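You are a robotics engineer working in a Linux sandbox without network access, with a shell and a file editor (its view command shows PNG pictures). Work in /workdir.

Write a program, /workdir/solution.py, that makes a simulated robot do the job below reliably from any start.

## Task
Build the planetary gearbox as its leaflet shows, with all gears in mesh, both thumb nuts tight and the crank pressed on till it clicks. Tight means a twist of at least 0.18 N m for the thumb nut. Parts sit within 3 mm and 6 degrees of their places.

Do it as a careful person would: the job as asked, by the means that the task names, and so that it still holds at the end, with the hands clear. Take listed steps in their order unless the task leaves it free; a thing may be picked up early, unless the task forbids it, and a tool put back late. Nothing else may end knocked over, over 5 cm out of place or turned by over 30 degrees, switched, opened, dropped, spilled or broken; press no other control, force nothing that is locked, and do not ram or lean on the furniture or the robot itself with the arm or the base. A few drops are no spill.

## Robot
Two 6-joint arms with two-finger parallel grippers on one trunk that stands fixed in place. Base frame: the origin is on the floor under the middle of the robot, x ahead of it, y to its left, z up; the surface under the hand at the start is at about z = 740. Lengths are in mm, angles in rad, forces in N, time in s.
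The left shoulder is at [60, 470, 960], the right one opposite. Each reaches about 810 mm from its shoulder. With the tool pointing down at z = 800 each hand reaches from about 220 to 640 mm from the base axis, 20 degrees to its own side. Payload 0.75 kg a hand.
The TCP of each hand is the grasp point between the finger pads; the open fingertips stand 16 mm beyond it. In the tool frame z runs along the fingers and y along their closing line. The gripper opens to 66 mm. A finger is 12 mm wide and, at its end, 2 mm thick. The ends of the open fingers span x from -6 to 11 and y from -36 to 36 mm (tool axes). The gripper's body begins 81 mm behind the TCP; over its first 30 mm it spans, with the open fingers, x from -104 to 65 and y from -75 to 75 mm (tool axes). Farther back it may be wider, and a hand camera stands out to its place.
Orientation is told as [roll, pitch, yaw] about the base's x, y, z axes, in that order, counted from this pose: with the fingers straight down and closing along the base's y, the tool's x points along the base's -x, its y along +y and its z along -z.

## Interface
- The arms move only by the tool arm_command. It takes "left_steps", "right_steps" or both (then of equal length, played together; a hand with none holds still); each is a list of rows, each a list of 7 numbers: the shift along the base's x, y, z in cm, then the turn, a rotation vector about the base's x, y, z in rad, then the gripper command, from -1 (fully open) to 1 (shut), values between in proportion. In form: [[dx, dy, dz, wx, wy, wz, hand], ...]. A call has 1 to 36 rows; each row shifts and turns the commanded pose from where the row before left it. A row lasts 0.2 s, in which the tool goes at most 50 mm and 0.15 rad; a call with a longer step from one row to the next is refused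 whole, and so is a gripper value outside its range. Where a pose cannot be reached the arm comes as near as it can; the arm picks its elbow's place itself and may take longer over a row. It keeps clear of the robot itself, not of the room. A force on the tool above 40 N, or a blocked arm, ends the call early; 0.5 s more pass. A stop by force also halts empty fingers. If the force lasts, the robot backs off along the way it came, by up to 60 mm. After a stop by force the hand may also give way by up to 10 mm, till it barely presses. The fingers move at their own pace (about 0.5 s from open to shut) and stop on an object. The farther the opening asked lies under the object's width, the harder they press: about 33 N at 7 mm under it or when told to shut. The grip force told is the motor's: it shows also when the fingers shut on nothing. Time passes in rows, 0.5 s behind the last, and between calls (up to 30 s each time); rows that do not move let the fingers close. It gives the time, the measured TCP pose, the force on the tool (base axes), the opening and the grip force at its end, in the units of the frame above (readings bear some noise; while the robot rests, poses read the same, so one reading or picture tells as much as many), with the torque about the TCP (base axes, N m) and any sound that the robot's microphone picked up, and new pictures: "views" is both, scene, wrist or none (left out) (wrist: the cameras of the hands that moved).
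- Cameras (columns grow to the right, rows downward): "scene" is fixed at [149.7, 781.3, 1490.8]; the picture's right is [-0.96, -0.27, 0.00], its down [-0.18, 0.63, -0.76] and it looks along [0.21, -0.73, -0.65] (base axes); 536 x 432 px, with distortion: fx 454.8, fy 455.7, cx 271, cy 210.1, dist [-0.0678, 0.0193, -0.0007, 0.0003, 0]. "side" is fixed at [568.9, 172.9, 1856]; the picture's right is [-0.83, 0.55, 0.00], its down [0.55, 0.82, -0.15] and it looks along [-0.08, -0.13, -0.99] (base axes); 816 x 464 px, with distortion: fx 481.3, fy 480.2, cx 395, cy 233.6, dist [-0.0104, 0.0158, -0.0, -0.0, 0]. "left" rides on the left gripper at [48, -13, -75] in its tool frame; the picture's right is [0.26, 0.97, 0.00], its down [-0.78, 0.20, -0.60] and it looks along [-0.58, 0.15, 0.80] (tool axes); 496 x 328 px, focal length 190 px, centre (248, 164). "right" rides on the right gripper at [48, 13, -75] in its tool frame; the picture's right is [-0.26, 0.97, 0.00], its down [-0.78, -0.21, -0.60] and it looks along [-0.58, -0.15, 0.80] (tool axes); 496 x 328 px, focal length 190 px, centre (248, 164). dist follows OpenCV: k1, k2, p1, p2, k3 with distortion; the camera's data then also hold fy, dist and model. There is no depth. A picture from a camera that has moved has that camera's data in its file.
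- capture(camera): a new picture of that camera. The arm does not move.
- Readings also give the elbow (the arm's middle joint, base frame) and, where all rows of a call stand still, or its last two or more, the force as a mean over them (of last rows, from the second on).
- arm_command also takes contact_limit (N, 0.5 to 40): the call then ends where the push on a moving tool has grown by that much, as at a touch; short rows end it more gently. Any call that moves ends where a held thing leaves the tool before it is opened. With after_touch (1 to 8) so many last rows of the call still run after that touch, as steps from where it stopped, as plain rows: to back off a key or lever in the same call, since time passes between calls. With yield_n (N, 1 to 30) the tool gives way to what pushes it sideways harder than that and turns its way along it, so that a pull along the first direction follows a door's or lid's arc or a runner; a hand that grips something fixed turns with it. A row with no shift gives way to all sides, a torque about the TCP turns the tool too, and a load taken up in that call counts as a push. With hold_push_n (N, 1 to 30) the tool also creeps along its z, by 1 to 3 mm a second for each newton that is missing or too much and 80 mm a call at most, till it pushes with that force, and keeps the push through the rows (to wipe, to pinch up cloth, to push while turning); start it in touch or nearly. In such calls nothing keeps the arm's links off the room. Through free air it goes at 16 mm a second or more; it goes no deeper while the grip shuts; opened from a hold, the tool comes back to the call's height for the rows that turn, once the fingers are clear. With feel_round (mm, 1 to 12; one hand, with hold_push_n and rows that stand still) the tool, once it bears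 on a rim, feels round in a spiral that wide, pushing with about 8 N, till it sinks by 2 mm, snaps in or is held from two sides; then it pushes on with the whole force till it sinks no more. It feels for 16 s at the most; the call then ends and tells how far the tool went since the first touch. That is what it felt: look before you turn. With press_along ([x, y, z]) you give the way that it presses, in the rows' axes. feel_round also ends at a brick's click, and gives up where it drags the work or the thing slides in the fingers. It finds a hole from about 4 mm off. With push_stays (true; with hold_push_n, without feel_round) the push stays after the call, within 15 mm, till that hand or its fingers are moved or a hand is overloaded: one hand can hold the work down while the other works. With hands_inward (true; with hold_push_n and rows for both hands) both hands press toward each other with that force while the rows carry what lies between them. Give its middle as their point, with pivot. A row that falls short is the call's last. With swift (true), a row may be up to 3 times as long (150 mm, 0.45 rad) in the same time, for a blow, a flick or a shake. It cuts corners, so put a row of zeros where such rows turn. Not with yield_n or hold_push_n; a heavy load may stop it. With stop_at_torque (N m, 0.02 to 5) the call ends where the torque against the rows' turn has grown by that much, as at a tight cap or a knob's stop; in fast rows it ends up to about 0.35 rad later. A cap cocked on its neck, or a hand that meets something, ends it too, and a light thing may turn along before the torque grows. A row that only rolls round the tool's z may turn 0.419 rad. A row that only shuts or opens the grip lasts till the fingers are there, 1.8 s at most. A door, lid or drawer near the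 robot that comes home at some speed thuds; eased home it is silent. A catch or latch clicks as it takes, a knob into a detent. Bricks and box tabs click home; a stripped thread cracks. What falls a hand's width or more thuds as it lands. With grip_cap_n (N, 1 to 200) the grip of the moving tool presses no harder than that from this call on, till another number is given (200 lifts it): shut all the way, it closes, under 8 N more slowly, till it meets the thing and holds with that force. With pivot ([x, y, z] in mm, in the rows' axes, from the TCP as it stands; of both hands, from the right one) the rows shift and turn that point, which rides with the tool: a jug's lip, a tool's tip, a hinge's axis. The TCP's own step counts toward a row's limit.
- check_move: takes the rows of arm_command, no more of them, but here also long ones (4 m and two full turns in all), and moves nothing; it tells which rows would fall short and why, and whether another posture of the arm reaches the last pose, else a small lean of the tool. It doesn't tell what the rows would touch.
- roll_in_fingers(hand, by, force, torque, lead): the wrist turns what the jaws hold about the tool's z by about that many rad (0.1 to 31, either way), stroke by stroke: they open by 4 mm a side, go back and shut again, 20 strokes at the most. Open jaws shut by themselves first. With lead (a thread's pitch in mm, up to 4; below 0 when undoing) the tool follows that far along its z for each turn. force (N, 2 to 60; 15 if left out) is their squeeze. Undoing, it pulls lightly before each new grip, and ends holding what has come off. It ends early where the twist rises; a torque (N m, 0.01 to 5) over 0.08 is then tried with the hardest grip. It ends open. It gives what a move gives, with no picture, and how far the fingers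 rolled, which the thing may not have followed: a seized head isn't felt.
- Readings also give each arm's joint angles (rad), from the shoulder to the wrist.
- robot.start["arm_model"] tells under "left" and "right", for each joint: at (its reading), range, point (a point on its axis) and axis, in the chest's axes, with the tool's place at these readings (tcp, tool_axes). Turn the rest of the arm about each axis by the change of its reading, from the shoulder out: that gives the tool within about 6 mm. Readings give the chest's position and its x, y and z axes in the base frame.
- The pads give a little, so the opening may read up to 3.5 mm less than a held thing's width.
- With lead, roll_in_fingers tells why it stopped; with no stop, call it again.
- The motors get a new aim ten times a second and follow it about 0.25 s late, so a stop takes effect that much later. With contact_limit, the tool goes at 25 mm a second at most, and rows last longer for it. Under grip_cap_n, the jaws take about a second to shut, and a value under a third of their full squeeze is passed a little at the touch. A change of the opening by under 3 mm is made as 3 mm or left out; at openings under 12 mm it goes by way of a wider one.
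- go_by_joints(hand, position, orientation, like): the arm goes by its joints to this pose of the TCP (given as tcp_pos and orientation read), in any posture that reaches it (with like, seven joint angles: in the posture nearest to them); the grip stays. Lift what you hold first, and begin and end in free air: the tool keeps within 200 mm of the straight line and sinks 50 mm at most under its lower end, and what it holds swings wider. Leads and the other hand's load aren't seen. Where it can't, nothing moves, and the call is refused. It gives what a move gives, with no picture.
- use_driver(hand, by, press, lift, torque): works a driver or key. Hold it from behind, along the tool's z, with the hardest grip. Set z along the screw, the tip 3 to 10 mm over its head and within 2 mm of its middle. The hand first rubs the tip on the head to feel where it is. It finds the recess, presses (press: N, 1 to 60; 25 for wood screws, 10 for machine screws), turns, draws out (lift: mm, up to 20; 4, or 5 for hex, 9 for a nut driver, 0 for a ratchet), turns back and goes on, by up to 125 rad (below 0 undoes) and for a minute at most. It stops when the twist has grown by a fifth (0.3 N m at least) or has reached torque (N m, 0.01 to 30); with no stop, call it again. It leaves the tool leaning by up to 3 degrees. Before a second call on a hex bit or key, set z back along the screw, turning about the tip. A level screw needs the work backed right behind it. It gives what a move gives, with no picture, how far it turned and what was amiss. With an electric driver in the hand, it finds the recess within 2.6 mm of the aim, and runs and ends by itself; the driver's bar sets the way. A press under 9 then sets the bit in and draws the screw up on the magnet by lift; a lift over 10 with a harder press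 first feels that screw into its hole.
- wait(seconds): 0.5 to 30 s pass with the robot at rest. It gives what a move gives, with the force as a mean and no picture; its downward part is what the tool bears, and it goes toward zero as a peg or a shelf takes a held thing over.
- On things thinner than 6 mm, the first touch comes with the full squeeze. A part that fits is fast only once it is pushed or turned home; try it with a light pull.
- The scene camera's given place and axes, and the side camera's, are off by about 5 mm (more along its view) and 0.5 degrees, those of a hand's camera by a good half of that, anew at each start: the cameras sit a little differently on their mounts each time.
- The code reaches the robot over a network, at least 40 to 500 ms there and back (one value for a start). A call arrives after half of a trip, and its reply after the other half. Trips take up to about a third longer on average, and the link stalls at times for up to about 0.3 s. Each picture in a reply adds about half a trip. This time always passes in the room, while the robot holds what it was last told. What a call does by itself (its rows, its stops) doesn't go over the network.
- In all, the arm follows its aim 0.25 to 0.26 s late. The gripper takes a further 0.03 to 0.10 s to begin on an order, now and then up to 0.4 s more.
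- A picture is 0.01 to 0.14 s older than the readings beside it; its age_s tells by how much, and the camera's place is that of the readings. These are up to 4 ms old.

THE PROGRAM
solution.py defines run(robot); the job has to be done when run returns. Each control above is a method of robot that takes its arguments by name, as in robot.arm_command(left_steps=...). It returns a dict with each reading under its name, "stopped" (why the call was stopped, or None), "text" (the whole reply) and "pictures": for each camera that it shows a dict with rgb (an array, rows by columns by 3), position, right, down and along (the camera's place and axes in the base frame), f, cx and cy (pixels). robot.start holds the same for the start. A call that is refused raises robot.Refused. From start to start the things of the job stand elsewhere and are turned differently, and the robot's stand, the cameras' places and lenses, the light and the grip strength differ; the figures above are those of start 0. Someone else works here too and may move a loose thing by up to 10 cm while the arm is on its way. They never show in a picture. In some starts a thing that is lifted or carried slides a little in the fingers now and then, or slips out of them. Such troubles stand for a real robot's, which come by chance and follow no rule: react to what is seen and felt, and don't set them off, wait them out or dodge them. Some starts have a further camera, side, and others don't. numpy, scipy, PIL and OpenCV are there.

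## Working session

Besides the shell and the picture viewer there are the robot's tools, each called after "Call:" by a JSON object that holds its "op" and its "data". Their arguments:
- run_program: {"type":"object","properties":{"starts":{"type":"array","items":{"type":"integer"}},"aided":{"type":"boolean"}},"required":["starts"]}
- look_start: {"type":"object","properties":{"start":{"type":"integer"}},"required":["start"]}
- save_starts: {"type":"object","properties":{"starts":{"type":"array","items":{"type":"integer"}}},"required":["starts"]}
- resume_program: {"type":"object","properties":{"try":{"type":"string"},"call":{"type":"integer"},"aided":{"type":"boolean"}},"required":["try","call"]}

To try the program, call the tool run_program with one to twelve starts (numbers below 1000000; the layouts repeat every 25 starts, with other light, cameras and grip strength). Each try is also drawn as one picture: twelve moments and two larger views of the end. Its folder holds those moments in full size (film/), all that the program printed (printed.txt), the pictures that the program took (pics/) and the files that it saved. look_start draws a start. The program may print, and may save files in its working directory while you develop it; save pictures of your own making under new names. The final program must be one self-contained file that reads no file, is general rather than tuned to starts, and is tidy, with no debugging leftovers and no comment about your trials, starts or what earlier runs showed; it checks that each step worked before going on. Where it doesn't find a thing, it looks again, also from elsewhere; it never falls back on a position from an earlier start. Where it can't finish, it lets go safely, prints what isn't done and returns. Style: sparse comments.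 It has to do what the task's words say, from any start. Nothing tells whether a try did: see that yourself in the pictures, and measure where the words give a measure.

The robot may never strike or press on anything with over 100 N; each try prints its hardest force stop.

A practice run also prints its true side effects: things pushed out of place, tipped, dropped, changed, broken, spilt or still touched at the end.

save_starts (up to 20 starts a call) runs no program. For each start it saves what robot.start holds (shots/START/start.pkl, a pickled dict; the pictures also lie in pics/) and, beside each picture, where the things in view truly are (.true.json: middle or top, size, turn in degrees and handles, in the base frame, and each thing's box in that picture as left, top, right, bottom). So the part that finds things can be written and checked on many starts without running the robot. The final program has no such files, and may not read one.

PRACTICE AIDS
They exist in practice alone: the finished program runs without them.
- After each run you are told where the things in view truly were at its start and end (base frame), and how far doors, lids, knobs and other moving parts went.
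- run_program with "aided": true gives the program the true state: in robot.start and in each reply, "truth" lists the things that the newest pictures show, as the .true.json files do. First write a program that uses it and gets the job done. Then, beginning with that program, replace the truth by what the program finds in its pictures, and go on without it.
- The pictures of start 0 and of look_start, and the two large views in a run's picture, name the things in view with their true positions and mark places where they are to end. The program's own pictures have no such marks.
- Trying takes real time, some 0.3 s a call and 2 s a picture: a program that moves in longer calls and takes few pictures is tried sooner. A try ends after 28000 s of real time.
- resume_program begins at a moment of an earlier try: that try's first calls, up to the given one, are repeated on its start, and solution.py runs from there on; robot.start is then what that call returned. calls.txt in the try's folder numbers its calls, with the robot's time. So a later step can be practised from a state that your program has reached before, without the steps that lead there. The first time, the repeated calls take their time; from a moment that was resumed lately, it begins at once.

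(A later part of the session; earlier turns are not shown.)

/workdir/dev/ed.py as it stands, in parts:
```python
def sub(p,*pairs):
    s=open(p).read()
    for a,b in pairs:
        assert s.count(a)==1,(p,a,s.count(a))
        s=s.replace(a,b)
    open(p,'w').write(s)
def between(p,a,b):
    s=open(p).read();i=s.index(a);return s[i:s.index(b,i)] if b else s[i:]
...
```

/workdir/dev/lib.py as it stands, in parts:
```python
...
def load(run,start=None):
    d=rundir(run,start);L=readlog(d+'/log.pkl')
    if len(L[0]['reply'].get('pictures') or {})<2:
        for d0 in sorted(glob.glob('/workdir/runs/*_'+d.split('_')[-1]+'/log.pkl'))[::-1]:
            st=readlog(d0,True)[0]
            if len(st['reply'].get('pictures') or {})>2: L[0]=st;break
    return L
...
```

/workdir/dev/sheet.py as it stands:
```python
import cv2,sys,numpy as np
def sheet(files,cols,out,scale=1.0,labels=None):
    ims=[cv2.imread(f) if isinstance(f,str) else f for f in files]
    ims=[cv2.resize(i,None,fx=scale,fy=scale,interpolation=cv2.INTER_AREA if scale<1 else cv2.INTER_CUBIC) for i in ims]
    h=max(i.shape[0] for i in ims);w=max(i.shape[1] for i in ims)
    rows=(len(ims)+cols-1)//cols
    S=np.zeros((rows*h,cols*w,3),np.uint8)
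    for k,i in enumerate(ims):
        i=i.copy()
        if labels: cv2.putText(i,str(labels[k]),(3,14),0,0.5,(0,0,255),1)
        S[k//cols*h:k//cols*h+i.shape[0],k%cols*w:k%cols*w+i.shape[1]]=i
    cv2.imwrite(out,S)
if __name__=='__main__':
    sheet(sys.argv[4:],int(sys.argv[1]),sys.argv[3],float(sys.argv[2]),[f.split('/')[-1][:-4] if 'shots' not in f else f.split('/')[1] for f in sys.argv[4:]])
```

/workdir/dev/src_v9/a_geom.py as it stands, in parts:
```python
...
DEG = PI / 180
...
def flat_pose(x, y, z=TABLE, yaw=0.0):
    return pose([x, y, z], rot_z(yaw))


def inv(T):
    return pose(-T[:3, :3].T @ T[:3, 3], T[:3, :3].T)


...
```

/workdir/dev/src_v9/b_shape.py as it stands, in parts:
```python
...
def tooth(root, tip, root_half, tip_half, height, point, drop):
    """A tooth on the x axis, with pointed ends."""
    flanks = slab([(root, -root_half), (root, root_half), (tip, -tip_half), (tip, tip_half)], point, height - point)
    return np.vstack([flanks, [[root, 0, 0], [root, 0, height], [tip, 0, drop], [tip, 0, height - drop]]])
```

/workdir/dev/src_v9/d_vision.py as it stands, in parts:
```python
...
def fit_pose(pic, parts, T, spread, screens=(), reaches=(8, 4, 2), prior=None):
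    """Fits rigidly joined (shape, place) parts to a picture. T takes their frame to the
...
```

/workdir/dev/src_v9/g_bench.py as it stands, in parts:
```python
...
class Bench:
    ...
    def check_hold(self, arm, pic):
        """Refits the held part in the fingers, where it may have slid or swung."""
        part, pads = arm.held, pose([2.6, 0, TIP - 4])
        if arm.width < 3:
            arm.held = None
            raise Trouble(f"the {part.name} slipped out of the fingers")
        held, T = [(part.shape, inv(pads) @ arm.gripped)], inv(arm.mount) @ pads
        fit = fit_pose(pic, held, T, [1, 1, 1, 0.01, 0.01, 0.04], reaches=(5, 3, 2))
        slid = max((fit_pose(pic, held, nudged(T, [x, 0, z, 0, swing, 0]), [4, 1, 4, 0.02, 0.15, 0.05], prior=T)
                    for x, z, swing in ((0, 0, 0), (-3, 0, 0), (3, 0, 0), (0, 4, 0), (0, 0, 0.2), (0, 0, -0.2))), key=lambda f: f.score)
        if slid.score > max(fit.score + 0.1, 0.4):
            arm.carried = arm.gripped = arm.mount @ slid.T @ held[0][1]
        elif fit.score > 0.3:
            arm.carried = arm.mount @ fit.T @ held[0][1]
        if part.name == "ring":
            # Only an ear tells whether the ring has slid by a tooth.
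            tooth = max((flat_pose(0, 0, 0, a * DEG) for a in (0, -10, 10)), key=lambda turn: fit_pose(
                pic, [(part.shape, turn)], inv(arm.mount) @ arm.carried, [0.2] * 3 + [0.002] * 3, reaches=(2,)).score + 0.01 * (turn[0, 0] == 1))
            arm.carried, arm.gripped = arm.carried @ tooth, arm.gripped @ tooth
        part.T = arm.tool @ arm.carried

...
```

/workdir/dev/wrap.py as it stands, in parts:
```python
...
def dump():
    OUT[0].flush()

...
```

```bash
cd /workdir; head -c 29000 src/h_job.py
```

```text
# ---------------------------------------------------------------- the job

ORDER = ["bearing", "green", "ring", *["planet"] * 3, "red", "ring", *["planet"] * 3, "sun", "bridge", "nut", "nut", "crank"]
# The height of each part's underside on the base, and how far above it the part first meets its guide.
SEAT = dict(bearing=[10], green=[19], ring=[31, 51], planet=[36] * 3 + [56] * 3, red=[36], sun=[56], bridge=[71], nut=[79, 79], crank=[81])
ENTRY = dict(bearing=[55], green=[46], ring=[61, 41], planet=[15] * 6, red=[29], sun=[14], bridge=[21], nut=[13, 13], crank=[12])
# How far above its seat a part may be let go; the fingers take it as deep as they fit.
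DROPS = dict(planet=(4, 5.5, 7, 8.5), red=(6,), nut=(6,), crank=(1,))
# No higher above its seat than this, any part is safely on its guide.
GUIDED = 9.0
# How far above its seat a part may seem to stand; a nut rests on its thread, the bearing shows poorly.
LEEWAY = dict(nut=10.5, bearing=20.0)
# How far the hand may end beside its aim with the part on its guide; a planet's carrier may turn.
ASIDE = dict(ring=2.8, bridge=2.8, nut=2.8, planet=7.0)
# Where to aim beside the seat, try by try: along the tool's x and y, and turned, in mm at the studs.
NUDGES = [-0.5, 0, 0] + 1.4 * np.array([(0, 0, 0), (0, 0, 0), (-1, 0, 0), (1, 0, 0), (0, 0, 1), (0, 0, -1), (0, 1, 0), (0, -1, 0),
                                        (-2, 0, 0), (2, 0, 0), (0, 0, 2), (0, 0, -2)])
# The score of a good fit of the gearbox, by the number of its rings.
GOOD_FIT = (0.62, 0.5, 0.37)
STROKE = 2.85
# The twist to aim for, with a margin for its noisy reading.
TWIST = 0.3
# Small moves of the gearbox to try when it isn't seen at its place, the least first.
SHIFTS = [flat_pose(step * x, step * y, 0, step * turn / 90) for step, most in ((4.5, 1), (9, 6))
          for x, y, turn in sorted(itertools.product(range(-most, most + 1), repeat=3), key=norm)]


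class Job(Bench):
    # ------------------------------------------------ bringing the base within reach of both arms

    @property
    def home(self):
        return np.array([max(352.0, self.put_area[0, 0] + 80), 0.0])

    def home_cost(self, T):
        """Zero where both arms reach the post from above, and an arm with a nut on its side reaches both studs."""
        sides = {np.sign(nut.T[1, 3]) for nut in self.named("nut")} or {1}
        yaw = min(max(abs(wrap(yaw_of(T) - side * 35 * DEG, PI)) - 22 * DEG, 0) for side in sides)
        return max(norm(T[:2, 3] - self.home) - 15, 0) / 20 + yaw / (10 * DEG)

    @staticmethod
    def way(A, B, steps):
        turn = wrap(yaw_of(B) - yaw_of(A))
        return [flat_pose(*(A[:2, 3] + s * (B - A)[:2, 3]), yaw=yaw_of(A) + s * turn) for s in np.linspace(0, 1, steps)]

    def in_the_way(self, goal):
        way, found = self.way(self.base.T, goal, 9), []
        for part in self.loose():
            points = part.points[::5]
            gaps = [(np.abs(apply(inv(T), points)[:, :2]) - PLATE).max(1).min() for T in way]
            if (gaps < np.r_[0, 8, np.full(6, 14), 22]).any():
                found.append(part)
        return found

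    def plan_base(self):
        """The next move of the base: its grasp, its goal and the parts that lie in the way."""
        base, plans = self.base, []
        grasps = self.grasps(base, LEANS)
        for x, y, yaw in itertools.product((-6, 0, 6), (-7, 0, 7), np.arange(-170, 181, 10) * DEG):
            goal = flat_pose(*(self.home + [x, y]), yaw=yaw)
            turn = abs(wrap(yaw - yaw_of(base.T)))
            if turn < 100 * DEG:
                blockers, home = self.in_the_way(goal), self.home_cost(goal)
                plans.append((len(blockers) + 0.3 * turn + (home + 3) * (home > 0) + norm([x, y]) / 30, goal, blockers))
        for _, goal, blockers in sorted(plans, key=lambda plan: plan[0]):
            for grasp in grasps:
                if all(grasp.arm.room(shifted(T, 40 * UP) @ grasp.T) > 0.03 for T in self.way(base.T, goal, 5)[:0:-1]):
                    return grasp, goal, blockers
        raise Trouble("the base is out of reach")

    def bring_base(self):
        for _ in range(14):
            if self.home_cost(self.base.T) < 0.5:
                self.base.seat = np.eye(4)
                return
            self.base.seat = None
            grasp, goal, blockers = self.plan_base()
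            if blockers:
                keep_out = [apply(T, self.base.shape.skin * [1.08, 1.1, 1]) for T in self.way(self.base.T, goal, 9)]
                movable = [part for part in blockers if self.grasps(part, LEANS)] or blockers
                self.move_aside(movable[0], self.grasps, self.arms, keep_out)
            else:
                self.move_base(grasp, goal)
        raise Trouble("the base couldn't be brought within reach")

    def move_base(self, grasp, goal):
        """Carries the base by its post, just off the table."""
        base, arm = self.base, grasp.arm
        self.pick(base, grasp)
        lag, way = arm.lag.copy(), self.way(base.T, goal, 6)
        for T in way[:1] + way + [goal]:
            arm.go(shifted(T, 12 * UP) @ inv(arm.carried), pace=10)
        arm.lag = lag
        arm.go(goal @ inv(arm.carried), pace=3, free=False)
        base.T = on_table(arm.tool @ arm.carried)
        self.let_go(arm, grasp.opening, 70)
        if not self.inspect(arm, base):
            raise Trouble("the base isn't where it was put")

    # ------------------------------------------------ seats

    def seats(self, name):
        """The poses on the base that the next part of this kind may take."""
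        level = len(self.built(name))
        z, turns = SEAT[name][level], np.arange(0, 360, 30) * DEG
        if name in ("ring", "bridge"):
            return [flat_pose(0, 0, z, yaw) for yaw in (0, PI)]
        if name == "nut":
            far = np.sign(self.base.T[0, 0])
            return [flat_pose((-far if level else far) * STUD_X, 0, z, yaw) for yaw in turns]
        if name in ("red", "sun"):
            carrier = self.built("green" if name == "red" else "red")[0]
            return [flat_pose(0, 0, z, 4 * yaw_of(carrier.seat) + yaw) for yaw in turns]
        if name == "planet":
            carrier = self.built("green" if level < 3 else "red")[0]
            pins = apply(flat_pose(0, 0, z, yaw_of(carrier.seat)), PINS)
            free = [pin for pin in pins if all(norm(p.seat[:3, 3] - pin) > 15 for p in self.built(name))]
            return [flat_pose(*pin, 15 * DEG - 2 * heading(pin) + yaw) for pin in free for yaw in turns]
        return [flat_pose(0, 0, z, yaw) for yaw in turns]

    def best_seat(self, part, arm, hold, opening):
        """The cost and the pose of the handiest seat for a part with the tool at hold."""
        others = self.obstacles(self.base.middle, [part])
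        drop = DROPS.get(part.name, [0])[-1]
        rise = ENTRY[part.name][len(self.built(part.name))] + 25 - drop
        return min(((self.reach_cost(arm, self.base.T @ shifted(seat, drop * UP) @ hold, opening, others, rise, 0.2), seat)
                    for seat in self.seats(part.name)), key=lambda pair: pair[0])

    def takers(self, part):
        """The arms that could seat this part."""
        upright = Part(part.name, part.footing)
        grasps = [Grasp(arm, upright, middle, closing + flip, width, 0)
                  for arm in self.arms for middle, closing, width in holds(part.name, 0) for flip in (0, PI)]
        return [arm for arm in self.arms
                if any(self.best_seat(part, arm, g.T, g.width + 5)[0] < np.inf for g in grasps if g.arm is arm)] or self.arms

    def plan_fit(self, parts):
        """The best way to take one of these parts straight to its seat: the part and its grasp, or None."""
        plans = []
        for part in parts:
            grasps = [] if part.rest else self.grasps(part)
            if part.name == "ring":
                # The camera looks past the fingers to one side, where it then sees one of the ring's ears.
                grasps = [g for g in grasps if inv(g.T)[1, 3] * g.arm.side < 0]
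            for arm in self.arms:
                for grasp in [g for g in grasps if g.arm is arm][:1 if PERIOD[part.name] < 1 else 12]:
                    plans.append((grasp.cost + self.best_seat(part, arm, grasp.T, grasp.width + 5)[0], part, grasp))
        cost, *plan = min(plans, key=lambda plan: plan[0], default=[np.inf])
        return plan if cost < np.inf else None

    def fetch(self, name):
        """Takes a part of this kind in a grasp that can seat it, after moving or turning it where need be."""
        for _ in range(5):
            parts = self.loose(name)
            if not parts:
                raise Trouble(f"the {name} wasn't found")
            plan = self.plan_fit(parts)
            if plan:
                self.pick(*plan)
                return plan
            part = min(parts, key=lambda p: min((g.cost for g in self.grasps(p, LEANS)), default=np.inf))
            if not part.rest:
                self.move_aside(part, lambda p: self.plan_fit([p]), self.takers(part))
            elif self.tipping_grasps(part):
                self.tip_up(part)
            else:
                self.move_aside(part, self.tipping_grasps, self.arms)
        raise Trouble(f"the {name} can't be taken to its seat")

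    def tipping_grasps(self, part):
        return [g for g in self.grasps(part, (-44, -36, -29, 38, 29, 21)) if g.T[2, 2] < -0.3 and abs(g.T[0, 1]) > 0.9]

    def tip_up(self, part):
        """Turns the crank from its side onto its underside."""
        side = np.sign(RESTS[part.name][part.rest][2, 1])
        tips = [side * a * DEG for a in (0, 9, 18, 27)]
        grasp, T = self.plan_move(part, self.tipping_grasps(part), lambda p: self.plan_fit([p]), self.takers(part), tips=tips)
        self.pick(part, grasp)
        self.put(grasp.arm, T)
        part.lay(on_table(part.T), 0)
        if not self.inspect(grasp.arm, part):
            raise Trouble("the crank didn't stand up")

    # ------------------------------------------------ fitting

    def place_gearbox(self, T):
        for part in self.built():
            part.T = T @ part.seat

    def match_gearbox(self, pic, T, reaches=(7, 4, 2), turn=0.1):
        """The fit of the base and of what is fixed to it, near the pose T."""
        back = inv(pic.eye)
        level = back @ flat_pose(*T[:3, 3], yaw_of(T))
        fixed = [part for part in self.built() if part.done and part.name in ("base", "ring", "bridge")]
        screens = [(part.shape, level @ part.seat) for part in self.built() if part not in fixed]
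        screens += [(part.shape, back @ part.T) for part in [pic.arm.held] if part]
        return fit_pose(pic, [(part.shape, part.seat) for part in fixed], level, [6, 6, 2, 0.008, 0.008, turn], screens, reaches)

    def find_gearbox(self, pic, guesses, tries):
        """Places the gearbox by the picture, trying ever farther round the guesses while nothing fits well."""
        fit = max((self.match_gearbox(pic, T, (5, 3, 2)) for T in guesses), key=lambda fit: fit.score)
        least, good = max(fit.score + 0.08, 0.33), GOOD_FIT[sum(ring.done for ring in self.built("ring"))]
        for k, (shift, T) in enumerate(itertools.islice(itertools.product(SHIFTS, guesses), tries)):
            if fit.score > good + 0.1 * (k < 60):
                break
            other = self.match_gearbox(pic, T @ shift)
            if other.score > max(least, fit.score):
                fit = max(other, self.match_gearbox(pic, pic.eye @ other.T), key=lambda fit: fit.score)
        if fit.score < 0.3:
            raise Trouble("the base isn't where it was")
        self.place_gearbox(pic.eye @ fit.T)

    def refind_gearbox(self):
        """Looks for the gearbox from farther off."""
        was = self.base.T
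        pic = self.scan(self.handiest_arm(pose(was[:3, 3] + 100 * UP, DOWN)), [self.base.middle])[0]
        plates = [T for T, _, _ in candidates(pic, "base", np.clip([was[:2, 3] - 150, was[:2, 3] + 150], *AREA))]
        self.find_gearbox(pic, [was] + [flat_pose(*T[:2, 3], yaw=yaw_of(was) + wrap(yaw_of(T) - yaw_of(was), PI)) for T in plates], 1500)

    def locate(self, arm, guesses=(), keep_turn=False):
        """Refits the gearbox, the turn of its top stage and the held part. Gives the picture."""
        pic = arm.look()
        if arm.held:
            self.check_hold(arm, pic)
        if keep_turn:
            self.place_gearbox(pic.eye @ self.match_gearbox(pic, self.base.T, (5, 3, 2), 0.001).T)
        else:
            self.find_gearbox(pic, [self.base.T, *guesses], 300)
        if self.built("green") and not self.built("sun"):
            self.match_stage(pic)
        return pic

    def match_stage(self, pic):
        """Finds how far the top carrier has turned; its planets roll along in their ring."""
        carrier = (self.built("red") or self.built("green"))[0]
        stage = [carrier] + [planet for planet in self.built("planet") if planet.seat[2, 3] > carrier.seat[2, 3] + 5]
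        back = inv(pic.eye)
        screens = [(p.shape, back @ p.T) for p in self.built() + [pic.arm.held] if p and p not in stage]

        def seats(turn):
            return [flat_pose(0, 0, 0, turn) @ p.seat @ flat_pose(0, 0, 0, 0 if p is carrier else -3 * turn) for p in stage]

        def score(turn):
            parts = [(p.shape, seat) for p, seat in zip(stage, seats(turn))]
            return fit_pose(pic, parts, back @ self.base.T, [0.3, 0.3, 0.3, 0.003, 0.003, 0.001], screens, (2,)).score
        for most in (9, 60):
            best, turn = max((score(turn), turn) for turn in np.arange(-most, most + 1) * DEG)
            if best > 0.3:
                break
        if best > 0.21:
            for part, seat in zip(stage, seats(turn)):
                part.seat = seat
            self.place_gearbox(self.base.T)

    def nearest_seat(self, name, seat):
        return min(self.seats(name), key=lambda other: norm(offset(seat, other) * [1, 1, 1, 30, 30, 30]))

    def line_up(self, part, grasp, nudge):
        """Brings the held part just over its guide. Gives its seat and the tool's pose for it.
        The bridge hides the studs there, so it is first held across them to see how the base is turned."""
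        arm, entry = grasp.arm, ENTRY[part.name][len(self.built(part.name))]
        seat = self.best_seat(part, arm, inv(arm.carried), grasp.width + 5)[1]

        def target(height):
            T = self.base.T @ seat @ flat_pose(0, 0, entry + height, nudge[2] / STUD_X)
            return T @ inv(arm.carried) @ pose([*nudge[:2], 0])
        self.latest = part, grasp, seat, inv(self.base.T) @ target(0)
        askew = -0.6 * np.sign(arm.side * arm.solve(target(25))[5]) if part.name == "bridge" else 0
        self.travel(arm, self.aloft(arm, target(25) @ pose(R=rot_z(askew)), TABLE + 125))
        for k, (height, across) in enumerate(((14, 1.5), (4.5, 0.8), (4.5, 0.5))):
            self.locate(arm, keep_turn=bool(k and askew))
            seat = self.nearest_seat(part.name, seat)
            if arm.room(target(height)) < -0.1 or target(height)[2, 2] > -np.cos(13 * DEG):
                raise Trouble(f"the {part.name} has turned too far in the fingers")
            arm.descend(target(height), across, 2)
        return seat, target(-entry)

    def twist_in(self, arm, T):
        """Turns a caught part to and fro till it sinks, and lowers it on to T."""
        caught = arm.tool[2, 3]
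        for angle in (0.1, -0.2, 0.3, -0.4):
            if arm.roll(angle, pace=0.04) or arm.tool[2, 3] < caught - 2.5:
                break
        self.lower(arm, T)

    def insert(self, part, grasp):
        """Lowers the held part to its seat, and lines it up anew while it catches. Gives that seat."""
        arm = grasp.arm
        for nudge in NUDGES:
            seat, seated = self.line_up(part, grasp, nudge)
            others = self.obstacles(self.base.middle, [part])
            for drop in DROPS.get(part.name, [0]):
                T = shifted(seated, drop * UP)
                if hand_gap(T, grasp.width + 5, others) > 0.5:
                    break
            slack = min(4, GUIDED - drop)
            if self.lower(arm, T) > slack and PERIOD[part.name] < PI:
                self.twist_in(arm, T)
            miss = arm.miss(T)
            if -miss[2] < slack and norm(miss[:2]) < ASIDE.get(part.name, 4.5):
                return seat
        raise Trouble(f"the {part.name} doesn't go in")

    def is_seated(self, arm, part):
        """Looks whether a built part stands on its seat."""
        pic = self.locate(arm)
        back = inv(pic.eye)
        screens = [(shape, back @ T) for shape, T in self.screens(part.middle, [part])]
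        fits = {z: fit_pose(pic, [(part.shape, np.eye(4))], back @ shifted(part.T, z * UP), [0.7, 0.7, 4, 0.03, 0.03, 0.15], screens, (5, 3, 2))
                for z in (0, 6, 13)}
        fit = fits[max(fits, key=lambda z: fits[z].score - 0.004 * z)]
        off = offset(part.T, pic.eye @ fit.T)
        return fit.score > 0.33 and norm(off[:2]) < 2.8 and off[2] < LEEWAY.get(part.name, 4.5)

    def set_in(self, part, grasp):
        """Lets the held part go on its seat, and lifts the hand to where it sees the gearbox."""
        part.seat = self.insert(part, grasp)
        part.T = self.base.T @ part.seat
        self.latest = part, grasp, part.seat, inv(self.base.T) @ grasp.arm.tool
        self.let_go(grasp.arm, grasp.width + 5, 115 - part.seat[2, 3])

    def come_back(self):
        """Goes over the latest part again; it isn't on the table, so it is still on the gearbox."""
        part, grasp, seat, left_at = self.latest
        part.seat, part.T = seat, self.base.T @ seat
        self.parts.append(part)
        self.use(grasp.arm)
        grasp.arm.set_opening(grasp.width + 5)
        self.travel(grasp.arm, self.aloft(grasp.arm, self.base.T @ left_at, TABLE + 140))

    def fit(self, name):
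        """Puts a part of this kind on its seat, and takes it up again if it isn't seen there."""
        if len(self.built()) < 2:
            self.bring_base()
        if self.latest and not self.latest[0].done and len(self.named(name)) < COUNT[name]:
            self.come_back()
        else:
            self.set_in(*self.fetch(name))
        for _ in range(3):
            part, grasp, _, left_at = self.latest
            if self.is_seated(grasp.arm, part):
                return part
            grasp.arm.descend(self.base.T @ left_at, 1.0, tries=3)
            self.close_on(part, grasp)
            part.seat = None
            self.set_in(part, grasp)
        raise Trouble(f"the {name} doesn't stay on its seat")

    def build(self, name):
        part = self.fit(name)
        if name == "crank":
            self.press_on()
        part.done = True

    # ------------------------------------------------ nuts and crank

    def handiest_arm(self, T):
        arm = max(self.arms, key=lambda arm: min(arm.room(arm.rolled(shifted(T, z * UP), 0)) for z in (0, 25)) + 0.1 * (arm is self.active))
        self.use(arm)
        return arm

    def screw_down(self):
        """Turns the latest nut down its stud, stroke by stroke, till it is tight."""
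        nut = self.latest[0]

        def over_nut(height):
            return pose(apply(self.base.T, [*nut.seat[:2, 3], 86 + TIP + height]), DOWN)
        arm, drags, peaks, stopped, guesses = self.handiest_arm(over_nut(0)), [], [], None, []
        arm.set_opening(39)
        self.travel(arm, arm.rolled(over_nut(25), 0))
        self.locate(arm)
        for _ in range(22):
            arm.go(arm.rolled(over_nut(4), -STROKE))
            drags.append(-arm.twist)
            self.locate(arm, guesses)
            arm.descend(arm.rolled(over_nut(0), -STROKE), 0.7, 1.5)
            arm.rest(arm.rolled(over_nut(0), -STROKE))
            arm.open_to(0)
            if abs(arm.width - 24.5) > 4:
                self.let_go(arm, 39)
                raise Trouble("the nut wasn't gripped")
            if stopped:
                peaks.append(self.tighten(arm, np.mean(drags)))
                guesses = [turned(self.base.T, -a * DEG * UP, nut.T[:3, 3]) for a in (7, 14, 21, 28, 35)]
                if max(peaks) > max(TWIST - 0.02 * len(peaks), 0.21):
                    self.let_go(arm, 39, 20)
                    self.locate(arm, guesses)
                    return
            if not stopped or peaks[-1] < 0.06:
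                stopped = arm.roll(STROKE - arm.side * arm.q[5], still=0, stop_at_torque=0.12)
            self.let_go(arm, 39, 4)
        raise Trouble("the nut doesn't get tight")

    @staticmethod
    def tighten(arm, drag):
        """Turns on in small steps while the twist grows, bearing down so that the base stays put.
        Gives the most twist that the nut took."""
        arm.rest(push=9)
        twists, means = [], [0.0]
        for step in range(60):
            arm.roll(0.03)
            twists.append(arm.twist - drag)
            means.append(sum(twists[-4:]) / 4)
            if means[-1] > TWIST or step > np.argmax(means) + 8:
                break
        return max(means)

    def press_on(self):
        """Presses on the crank's hub with a fingertip on either side of the shaft, till it clicks."""
        crank, grasp = self.latest[:2]
        arm = grasp.arm

        def over_hub(height):
            return shifted(crank.T @ grasp.T, (9 + height) * UP)
        arm.set_opening(17)
        self.travel(arm, over_hub(20))
        for height in (8, 4, 3):
            self.locate(arm)
            arm.descend(over_hub(height), 0.5, 1.5)
        arm.clicked = False
        self.lower(arm, over_hub(0))
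        for push in range(8, 44, 3):
            if arm.clicked or arm.rest(over_hub(0), push):
                break
        arm.rest(over_hub(0))
        arm.go(over_hub(30), pace=10)
        if not arm.clicked:
            raise Trouble("the crank didn't click")

    # ------------------------------------------------ the whole job

    def free_hands(self):
        for arm in self.arms:
            if arm.held and arm.width > 3:
                self.put(arm, arm.taken_from)
            arm.held = None

    def recover(self):
        """Frees the hands and looks at everything anew."""
        self.free_hands()
        if len(self.built()) > 1:
            self.refind_gearbox()
        self.search()

    def attempt(self, step):
        self.empty_spots = []
        for tries in range(7):
            try:
                if tries:
                    self.recover()
                return step()
            except (Trouble, self.robot.Refused) as error:
                trouble = error
        raise Trouble(trouble)

    def retire(self):
        for action in (self.free_hands, *(functools.partial(self.park, arm) for arm in self.arms)):
            try:
                action()
            except (Trouble, self.robot.Refused) as trouble:
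                print(f"While clearing the hands: {trouble}.")


def run(robot):
    job = Job(robot)
    to_do = [("finding the parts", job.survey), ("placing the base", job.bring_base)]
    for name in ORDER:
        to_do += [(f"the {name}", functools.partial(job.build, name))] + [("tightening the nut", job.screw_down)] * (name == "nut")
    try:
        while to_do:
            job.attempt(to_do[0][1])
            del to_do[0]
    except Trouble as trouble:
        print(f"Stopped because {trouble}. Not done: {', '.join(what for what, _ in to_do)}.")
    job.retire()
```

```bash
cd /workdir; cat dev/wrap.py; cat dev/t8.py; cat dev/lib.py; cat dev/ed.py; ls dev
```

```text
# ======== dev only ========
import pickle, time, os, traceback, sys
np.set_printoptions(precision=2, suppress=True, linewidth=200)
LOG = []
def rec(kind, **kw):
    if not OUT: OUT.append(open('log.pkl','wb'))
    LOG.append(dict(kind=kind, **kw));pickle.dump(LOG[-1],OUT[0]);del LOG[:-60]
OUT=[]
class Abort(Exception): pass
LIMIT=[1700]
class Proxy:
    def __init__(s, robot):
        s._r, s.start, s.Refused, s.n, s.truth, s.t = robot, robot.start, robot.Refused, 0, {}, 0
    def __getattr__(s, name):
        f = getattr(s._r, name)
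        def call(**kw):
            if s.n>LIMIT[0]: raise Abort()
            r = f(**kw); s.n += 1; s.t = r.get('t', s.t)
            rec('call', name=name, args=kw, reply=r, n=s.n)
            return r
        return call
_go = Arm.go
def go(self, *poses, **kw):
    b = dict(q0=self.q.copy(), aim0=self.aim.copy(), lag=self.lag.copy(), want=self.solve(poses[-1]))
    out = _go(self, *poses, **kw)
    rec('go', hand=self.name, q=self.q.copy(), aim=self.aim.copy(), miss=self.tool[:3, 3] - poses[-1][:3, 3], free=kw.get('free', True) and not out, **b)
    return out
Arm.go = go
def dump():
    OUT[0].flush()

NAMES={'gearbox base':'base','thrust bearing':'bearing','pulley carrier':'green','geared carrier':'red','ring gear':'ring','planet gear':'planet','sun gear':'sun','bridge bar':'bridge','thumb nut':'nut','hand crank':'crank'}
def truth(name, near):
    for e in LOG[::-1][:40]:
        T=[t for t in (e.get('reply') or {}).get('truth') or [] if NAMES.get(t['name'])==name and norm(np.array(t['centre'])-near)<40]
        if T:
            t=min(T,key=lambda t:norm(np.array(t['centre'])-near));return f"{t['centre']} yaw {t['yaw']} tilt {t['tilt']} z {t['foot_top_z']}"
_fit=fit_pose
def fit_pose(pic, parts, T, spread, screens=(), *a, **kw):
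    f=_fit(pic, parts, T, spread, screens, *a, **kw)
    nm=lambda s:next((n for n in SHAPES if SHAPES[n] is s),'?')
    if DEBUG[0]: rec('fit',n=PROXY[0].n,who=sys._getframe(1).f_code.co_name,parts=[(nm(s),p) for s,p in parts],T0=T,T=f.T,score=f.score,share=f.share,count=f.count,info=f.info,spread=spread,screens=[(nm(s),p) for s,p in screens],eye=pic.eye if pic.arm else None,mount=pic.arm.mount if pic.arm else None)
    return f
DEBUG=[False];PROXY=[None]
def save_state(B,tag=''):
    keep=B.robot
    class P(pickle.Pickler):
        def persistent_id(s,o):
            if o is keep: return 'robot'
            if isinstance(o,Shape): return next(n for n in SHAPES if SHAPES[n] is o)
        def reducer_override(s,o):
            if type(o).__name__ in CLASSES and type(o) is globals()[type(o).__name__]:
                return dict,([('__cls',type(o).__name__)],),None,None,iter((k,v) for k,v in o.__dict__.items() if k!='reply')
            return NotImplemented
    P(open(f'state{keep.n}.pkl','wb')).dump(B)
CLASSES=('Bench','Job','Arm','Part','Sighting','Fit','Grasp')
def load_state(path,robot):
    class U(pickle.Unpickler):
        def persistent_load(s,i): return robot if i=='robot' else SHAPES[i]
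    memo={}
    def fix(o):
        if id(o) in memo: return memo[id(o)][1]
        if isinstance(o,dict) and '__cls' in o:
            n=object.__new__(globals()[o['__cls']]);memo[id(o)]=(o,n)
            for k,v in o.items():
                if k!='__cls': setattr(n,k,fix(v))
            return n
        if isinstance(o,list): return [fix(v) for v in o]
        if isinstance(o,tuple): return tuple(fix(v) for v in o)
        if isinstance(o,dict): return {k:fix(v) for k,v in o.items()}
        return o
    return fix(U(open(path,'rb')).load())
def hook(cls,name,after=None,before=None):
    f=getattr(cls,name)
    def g(self,*a,**k):
        if before: before(self,*a,**k)
        r=f(self,*a,**k)
        if after: after(self,r,*a,**k)
        return r
    setattr(cls,name,g)
LINES=[];SHORT=[]
def note(*a,loud=False):
    s=f'[{PROXY[0].n}] '+' '.join(str(x) for x in a);LINES.append(s);rec('note',text=s,n=PROXY[0].n)
    open('notes.txt','a').write(s+'\n')
    if loud: SHORT.append(s)
def r1(x): return np.round(x,1)
hook(Bench,'pick',lambda B,r,p,g:note('pick',p.name,g.arm.name,'lean',round(g.lean/DEG),'at',r1(p.T[:3,3]),'w',g.arm.width,'cost',r1(g.cost)))
hook(Bench,'put',lambda B,r,a,T:note('put',r1(T[:3,3])))
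hook(Bench,'search',lambda B,r,*a,**k:note('search',len(B.parts),[n for n in COUNT if len(B.named(n))!=COUNT[n]],loud=len(B.parts)!=17))
hook(Bench,'lower',lambda B,r,a,T:note('lower',a.held and a.held.name,'short',r1(r),'miss',r1(a.miss(T)[:2]),'F',a.force))
hook(Job,'insert',lambda B,r,p,g:note('inserted',p.name,r1((inv(B.base.T)@g.arm.tool@g.arm.carried)[:3,3]-r[:3,3])))
def _seated(B,r,a,p):
    f=max((e for e in LOG[-3:] if e['kind']=='fit'),key=lambda e:e['score']);o=offset(p.T,f['eye']@f['T'])
    note('stands',p.name,r1(o[2]),r,'score %.2f'%f['score'],r1(o[:2]),truth(p.name,p.middle),loud=not r)
hook(Job,'is_seated',_seated)
_learn=Arm.learn
def learn(s,way,far):
    a=s.aim;_learn(s,way,far)
    d=(s.forward(s.aim)-s.forward(a))[:3,3]
    if norm(d)>5: note('reaim',r1(d),loud=norm(d)>20)
Arm.learn=learn
_t=Job.tighten
def tighten(arm,drag):
    r=_t(arm,drag);note('tighten',round(r,2),'drag',round(drag,2));return r
Job.tighten=staticmethod(tighten)
_ch=Bench.check_hold
def check_hold(B,arm,pic):
    g=arm.gripped;_ch(B,arm,pic)
    if not np.allclose(arm.gripped,g): d=offset(pose([2.6,0,12]),arm.gripped@inv(g)@pose([2.6,0,12]));note('slid',arm.held.name,r1(d[:3]),r1(d[3:]/DEG),loud=True)
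Bench.check_hold=check_hold
_play=Arm.play
def play(self,aims,still=1,**o):
    r=_play(self,aims,still,**o)
    if r and 'torque grew' not in r: note('STOP',r[:130],loud='feel_round' not in o)
    if 'feel_round' in o: note('feel',[l for l in self.reply['text'].split('\n') if 'first touch' in l],r is None,loud=False);SHORT.append(f'[{PROXY[0].n}] feel '+self.held.name)
    if self.reply.get('heard'): note('heard',self.reply['heard'],self.force,loud=True)
    return r
Arm.play=play
_init=Trouble.__init__
Trouble.__init__=lambda s,m:(note('TROUBLE',m,loud=isinstance(m,str)),_init(s,m))[1]
FIRST=[0];RESUME=[None]
def run(robot):
    robot=PROXY[0]=Proxy(robot);rec('start',reply=robot.start)
    try:
        job=load_state(RESUME[0],robot) if RESUME[0] else Job(robot)
        if RESUME[0]: robot.n=int(RESUME[0].split('state')[-1][:-4]);DEBUG[0]=True
        to_do=[("finding the parts",job.survey),("placing the base",job.bring_base)]
        for name in ORDER: to_do+=[(f"the {name}", functools.partial(job.build, name))]+[("tightening the nut", job.screw_down)]*(name=="nut")
        try:
            for k in range(getattr(job,'k',0),len(to_do)):
                note('STEP',k,to_do[k][0]);job.attempt(to_do[k][1]);DEBUG[0]=True;job.k=k+1;save_state(job)
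                if k==0: note('crank',[(p.rest,r1(p.T[:2,3]),round(yaw_of(p.T)/DEG)) for p in job.named('crank')],'leaflet',r1(job.leaflet[0]),r1(job.leaflet[-23]))
            SHORT.append('DONE')
        except Abort: SHORT.append('ABORTED at '+to_do[k][0]);return
        except Trouble as e: SHORT.append(f'FAILED at {to_do[k][0]}: {e}')
        job.retire()
    finally:
        dump();print(' | '.join(SHORT)[-900:])
import sys,glob,pickle,os,time,json
sys.path.insert(0,'/workdir/dev')
exec(''.join(open(f).read() for f in sorted(glob.glob('/workdir/src/[a-z]_*.py'))))
from sheet import sheet
np.set_printoptions(precision=2,suppress=True,linewidth=200)
_s=open('/workdir/dev/ov.py').read()
exec(_s[_s.index('NAMES='):_s.index('def dark_free')])
def rundir(run,start=None): return sorted(glob.glob(f'/workdir/runs/{int(run):03d}_start'+('*' if start is None else str(start))))[0]
def readlog(path,first=False):
    L=[];f=open(path,'rb')
    while True:
        try: e=pickle.load(f)
        except (EOFError,pickle.UnpicklingError): return L
        if isinstance(e,list): return e
        L.append(e)
        if first: return L
def load(run,start=None):
    d=rundir(run,start);L=readlog(d+'/log.pkl')
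    if len(L[0]['reply'].get('pictures') or {})<2:
        for d0 in sorted(glob.glob('/workdir/runs/*_'+d.split('_')[-1]+'/log.pkl'))[::-1]:
            st=readlog(d0,True)[0]
            if len(st['reply'].get('pictures') or {})>2: L[0]=st;break
    return L
class Fake:
    def __init__(s,start): s.start=start
def replay(L):
    """arms and the pictures they took"""
    st=L[0]['reply'];arms={h:Arm(Fake(st),h) for h in('left','right')}
    for h,a in arms.items(): a.find_mount([st['pictures'][h]])
    pics=[]
    for e in L:
        if e['kind']=='call':
            r=e['reply']
            if 'left_tcp_pos' in r:
                for a in arms.values(): a.take(r)
            for h in arms:
                if h in (r.get('pictures') or {}):
                    p=arms[h].view(r['pictures'][h]);p.truth=r.get('truth');p.n=e['n'];pics.append(p)
    return arms,pics
def masked(pic):
    im=pic.raw[:,:,::-1].astype(np.uint8).copy()
    cs,_=cv2.findContours((pic.free<.5).astype(np.uint8),cv2.RETR_LIST,cv2.CHAIN_APPROX_SIMPLE)
    cv2.drawContours(im,cs,-1,(255,0,255),1);return im
def sub(p,*pairs):
    s=open(p).read()
    for a,b in pairs:
        assert s.count(a)==1,(p,a,s.count(a))
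        s=s.replace(a,b)
    open(p,'w').write(s)
def between(p,a,b):
    s=open(p).read();i=s.index(a);return s[i:s.index(b,i)] if b else s[i:]
A,B,C,D,E,F,G,H=('/workdir/src/'+n+'.py' for n in 'a_geom b_shape c_parts d_vision e_arm f_find g_bench h_job'.split())
an9.py
at.py
bias.py
bias2.py
body.pkl
body.py
body2.py
bodyR.pkl
bs.py
bw.py
cal5.pkl
cal5.py
cal5b.py
catch.py
cfg.py
cmd.py
cmd2.py
cmd3.py
crop.py
det.pkl
det.py
dims.py
dims2.out
dims2.py
dims3.py
drift.py
dry.py
dry2.py
ed.py
edge.py
fing.pkl
fing0.py
fing1.py
fits.py
gos.py
holes.py
home.py
hy.py
hy2.py
hy3.py
hyst.npy
hyst.py
hyst2.py
jt.py
kin.py
lag.py
lagc.py
layouts.py
lib.py
loc.py
mk.sh
n.sh
names.py
odd.py
onestud.py
ov.py
pl.py
pl2.py
plot.py
pnp0.py
prof.py
radial.py
refit.py
rel.py
resurvey.py
resync.py
seg.py
sheet.py
short.py
show.py
slips.py
so.py
sol_048.py
src_v1
src_v2
src_v3
src_v4
src_v5
src_v6
src_v7
src_v8
src_v9
srch.py
srch2.py
srch3.py
srch4.py
stage.py
stiff.py
summ.py
sunph.py
t1.py
t10.py
t2.py
t3.py
t4.py
t5.py
t6.py
t7.py
t8.py
t9.py
tri.py
tw.py
tw2.py
txt.py
txt2.py
v
walk.py
where.py
wrap.py
x1.py
x_lib.py
zoom.py
```

```bash
cd /workdir; cat > dev/tooth.py <<'E'
exec(open('/workdir/dev/lib.py').read())
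import sys
rows=[]
for d in sorted(glob.glob('/workdir/runs/'+sys.argv[1]+'_start*')):
    f=open(d+'/log.pkl','rb');tr=[]
    while True:
        try: e=pickle.load(f)
        except Exception: break
        if e['kind']=='fit' and e['who']=='<lambda>' and e['parts'][0][0]=='ring' and len(e['parts'])==1:
            tr.append(e)
            if len(tr)==3:
                rows.append((d[-11:],tr[0]['n'],[t['score'] for t in tr],[t['count'] for t in tr]));tr=[]
pickle.dump(rows,open('/workdir/dev/tooth.pkl','wb'))
S=np.array([r[2] for r in rows]);N=np.array([r[3] for r in rows])
print(len(rows))
for nm,V in (('score',S),('ev.35',(S-.35)*N),('ev.25',(S-.25)*N),('ev.15',(S-.15)*N),('sum',S*N)):
    m=V[:,0]-V[:,1:].max(1)
    print(nm,np.percentile(m,[0,2,5,10,25,50,90]).round(3), (m<0).sum())
m=S[:,0]-S[:,1:].max(1)
for k in np.argsort(m)[:10]: print(rows[k][0],rows[k][1],S[k].round(3),N[k],((S[k]-.3)*N[k]).round(1))
E
OMP_NUM_THREADS=1 python3 dev/tooth.py 048
```

```text
142
score [-0.01 -0.01 -0.    0.01  0.02  0.03  0.08] 9
ev.35 [ 2.21  2.84  3.54  4.77  6.65 10.57 37.39] 0
ev.25 [ 2.53  3.42  4.02  5.11  6.71 11.07 38.14] 0
ev.15 [ 1.99  2.92  3.89  5.11  6.89 11.52 38.94] 0
sum [ 1.09  2.23  3.35  4.59  6.74 11.7  41.52] 0
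048_start35 98 [0.78 0.79 0.71] [357 336 373] [170.  163.7 153. ]
048_start23 245 [0.58 0.59 0.54] [400 379 401] [113.8 110.3  96.8]
048_start23 248 [0.59 0.6  0.55] [413 395 415] [120.6 117.5 103. ]
048_start33 257 [0.68 0.68 0.65] [411 395 414] [154.9 150.6 143.6]
048_start23 239 [0.58 0.59 0.55] [409 390 405] [115.9 112.1 100.2]
048_start23 233 [0.62 0.62 0.57] [409 388 405] [130.5 125.1 110.9]
048_start23 237 [0.59 0.6  0.55] [409 388 407] [120.7 115.3 103.4]
048_start33 259 [0.69 0.69 0.64] [410 395 415] [157.7 152.1 142.6]
048_start33 254 [0.68 0.68 0.65] [410 395 412] [157.2 151.6 143.4]
048_start19 200 [0.69 0.69 0.64] [427 406 420] [166.9 158.3 144.2]
```

```bash
cd /workdir; cat > /tmp/e.py <<'E'
exec(open('/workdir/dev/ed.py').read())
old=between(G,"            tooth = max((flat_pose","            arm.carried, arm.gripped = arm.carried @ tooth")
sub(G,(old,'''            def evidence(turn):
                ring = [(part.shape, flat_pose(0, 0, 0, turn))]
                fit = fit_pose(pic, ring, inv(arm.mount) @ arm.carried, [0.2] * 3 + [0.002] * 3, reaches=(2,))
                return (fit.score - 0.3) * fit.count + (turn == 0)
            tooth = flat_pose(0, 0, 0, max((0, -10 * DEG, 10 * DEG), key=evidence))
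'''))
E
python3 /tmp/e.py; grep -l "STEP" runs/0[34]*/notes.txt | wc -l; grep -H "slipped out\|heard.*thud" runs/0[34]*/notes.txt | cut -c1-150
```

```text
63
runs/030_start3/notes.txt:[112] TROUBLE the bearing slipped out of the fingers
runs/035_start11/notes.txt:[329] heard thud [ -5.8 -11.9  -4.2]
runs/035_start13/notes.txt:[62] heard thud [ 0.4 -1.2 -3.3]
runs/043_start23/notes.txt:[175] heard thud [0.5 1.3 0.5]
```

```bash
cd /workdir; for d in runs/0[345]*_start*; do if [ -f $d/notes.txt ]; then echo "$(basename $d) $(grep -c STEP $d/notes.txt) $(grep -c ' slid ' $d/notes.txt) | $(grep 'TROUBLE' $d/notes.txt | head -2 | cut -c1-60 | tr '\n' ';') | $(tail -c 60 $d/printed.txt | tr '\n' ' ')"; fi; done | awk '$2>=3' | cut -c1-200 | tail -50
```

```text
032_start4 21 1 |  | 50] feel planet | [1171] heard snap [-1.2 -0.4 21.8] | DONE 
032_start5 21 0 |  |  [624] feel sun | [1125] heard snap [ 1.3  2.4 24.7] | DONE 
032_start7 21 1 |  | 38] feel planet | [1043] heard snap [-2.3 -3.8 21.1] | DONE 
032_start8 21 1 | [51] TROUBLE the red isn't where it was; |  0.5 -5.7 -0.2] | [1122] heard snap [ 1.3 -2.4 26.9] | DONE 
032_start9 21 1 | [525] TROUBLE the sun isn't where it was; |  [667] feel nut | [1095] heard snap [ 0.1 -0.1 28.9] | DONE 
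033_start4 4 0 | [1045] TROUBLE the base isn't where it was;[1102] TROUBLE the base isn't where it was; | e it was | FAILED at the crank: the base isn't where it was 
035_start10 21 2 | [101] TROUBLE the left arm was stopped on its way: stopped i;[506] TROUBLE the left arm was stopped on its way: stopped i; |  [814] feel sun | [1256] heard snap [-1.9 -2.3 21.4] | D
035_start11 7 1 | [326] TROUBLE the base isn't where it was;[328] TROUBLE the base isn't where it was; |  it was | FAILED at the planet: the base isn't where it was 
035_start12 21 3 | [201] TROUBLE the green wasn't gripped;[266] TROUBLE the green wasn't gripped; | [1046] feel nut | [1438] heard snap [ 0.1 -0.7 22.1] | DONE 
035_start13 5 0 | [213] TROUBLE the ring wasn't gripped;[255] TROUBLE the right arm was stopped on its way: stopped ; | re it was | FAILED at the ring: the base isn't where it was 
035_start14 21 1 | [216] TROUBLE the planet isn't where it was; | 94] feel bridge | [1128] heard snap [ 2.4  4.8 24. ] | DONE 
035_start22 21 2 | [117] TROUBLE the bearing isn't where it was; | -0.5  9.3 -0.3] | [1247] heard snap [ 0.1 -0.2 22.2] | DONE 
035_start24 8 4 | [539] TROUBLE the planet doesn't go in;[698] TROUBLE the planet doesn't go in; | t was | FAILED at the planet: the planet isn't where it was 
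035_start6 17 2 | [753] TROUBLE the nut wasn't gripped;[808] TROUBLE the nut wasn't gripped; | ripped | FAILED at tightening a nut: the nut wasn't gripped 
040_start11 18 4 | [855] TROUBLE the base isn't where it was; | 't where it was | [1009] heard snap [ 2.9  5.7 24.1] | DONE 
040_start13 18 1 |  | [-0.5  3.7 -3.7] | [938] heard snap [ 2.4  4.8 22.4] | DONE 
040_start24 13 2 | [540] TROUBLE the planet wasn't gripped;[911] TROUBLE the planet doesn't go in; | asn't found | FAILED at the planet: the planet wasn't found 
040_start6 18 1 | [284] TROUBLE the planet isn't where it was; | 21] feel planet | [1051] heard snap [ 1.8  3.3 24.1] | DONE 
041_start0 20 9 | [106] TROUBLE the sun isn't where it was;[379] TROUBLE the ring has turned too far in the fingers; |  [841] feel sun | [1349] heard snap [-0.4 -1.5 19.7] | DONE 
041_start15 20 1 | [116] TROUBLE the bearing isn't where it was;[405] TROUBLE the left arm was stopped on its way: stopped i; | ould meet the robot's body; short by 11.0 mm and 0.017 rad) 
041_start16 20 1 |  | 550] feel bridge | [967] heard snap [ 1.9  1.3 22.7] | DONE 
041_start17 20 1 | [353] TROUBLE the right arm was stopped on its way: stopped ; | 88] feel planet | [1089] heard snap [ 3.3  5.2 27.6] | DONE 
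041_start18 20 2 | [550] TROUBLE the bridge has turned too far in the fingers; | 31] feel bridge | [1032] heard snap [ 1.9  2.7 25.2] | DONE 
041_start19 4 0 | [210] TROUBLE the right arm was stopped on its way: stopped ;[340] TROUBLE the green isn't where it was; |  it was | FAILED at the green: the green isn't where it was 
041_start20 6 1 | [205] TROUBLE the right arm was stopped on its way: stopped ;[250] TROUBLE the right arm was stopped on its way: row 11 (; | m would meet the robot's body; short by 9.0 mm and 0.0 ra
041_start21 20 0 | [72] TROUBLE the sun isn't where it was; | 96] feel planet | [1098] heard snap [ 3.4  5.7 26.4] | DONE 
043_start1 20 1 |  |  0.3 -4.7  0.2] | [1020] heard snap [ 3.2  4.9 24.8] | DONE 
043_start15 3 0 | [108] TROUBLE the bearing isn't where it was;[151] TROUBLE the bearing isn't where it was; | was | FAILED at the bearing: the bearing isn't where it was 
043_start19 3 0 | [224] TROUBLE the bearing wasn't gripped;[295] TROUBLE the bearing isn't where it was; | was | FAILED at the bearing: the bearing isn't where it was 
043_start2 20 1 |  |  [337] feel red | [1016] heard snap [ 3.9  7.1 23.4] | DONE 
043_start20 20 1 |  |  [606] feel sun | [1052] heard snap [ 1.3  2.9 24.9] | DONE 
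043_start23 4 0 | [175] TROUBLE the right arm was stopped on its way: stopped ;[310] TROUBLE the green wasn't gripped; | n't gripped | FAILED at the green: the green wasn't gripped 
043_start24 12 1 | [255] TROUBLE the ring isn't where it was;[679] TROUBLE the planet wasn't gripped; | t gripped | FAILED at the planet: the planet wasn't gripped 
043_start3 20 1 |  |  [574] feel sun | [1027] heard snap [-1.7 -3.  21.3] | DONE 
047_start15 8 1 | [326] TROUBLE the base isn't where it was;[393] TROUBLE the planet wasn't gripped; | t gripped | FAILED at the planet: the planet wasn't gripped 
047_start24 20 1 | [675] TROUBLE the planet can't be put down there; |  put down there | [1396] heard snap [-1.9  3.4 23.8] | DONE 
047_start26 20 3 |  | -0.1  2.7 -3.6] | [1200] heard snap [ 4.5  6.6 23.1] | DONE 
047_start29 13 0 | [593] TROUBLE the planet can't be put down there;[665] TROUBLE the planet can't be put down there; | t gripped | FAILED at the planet: the planet wasn't gripped 
047_start30 20 2 |  | -0.3  0.2 -2.2] | [1130] heard snap [ 3.8  6.  25.3] | DONE 
047_start31 20 3 | [72] TROUBLE the bridge isn't where it was; | ] [0.2 0.2 2.4] | [1041] heard snap [-2.1 -2.5 23. ] | DONE 
048_start15 20 6 |  |   0.] [0. 0. 0.] | [929] heard snap [ 1.7 -3.8 25.4] | DONE 
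048_start19 20 6 |  |  -0.] [0. 0. 0.] | [952] heard snap [ 3.5  6.1 24.8] | DONE 
048_start23 20 18 |  |   0.] [0. 0. 0.] | [987] heard snap [ 3.1  3.6 21.8] | DONE 
048_start27 20 15 |  | -0.] [0. 0. 0.] | [1137] heard snap [-3.2 -3.5 21.6] | DONE 
048_start28 20 6 |  |  0.] [0. 0. 0.] | [1024] heard snap [-1.1 -2.7 20.5] | DONE 
048_start29 20 7 |  |  0.] [0. 0. 0.] | [1016] heard snap [-0.8 -1.9 22.3] | DONE 
048_start32 20 53 | [166] TROUBLE the ring isn't where it was;[469] TROUBLE the ring has turned too far in the fingers; | -0.] [0. 0. 0.] | [1221] heard snap [ 1.8  2.  23.9] | DONE 
048_start33 20 6 | [554] TROUBLE the bridge isn't where it was; | 't where it was | [1019] heard snap [ 6.   8.6 26.9] | DONE 
048_start34 20 9 |  |  0.] [0. 0. 0.] | [1046] heard snap [-1.7 -4.3 24.6] | DONE 
048_start35 20 18 | [232] TROUBLE the green has turned too far in the fingers; |  0.3 -0.2 -1.6] | [1135] heard snap [ 3.6  6.1 23.1] | DONE 
```

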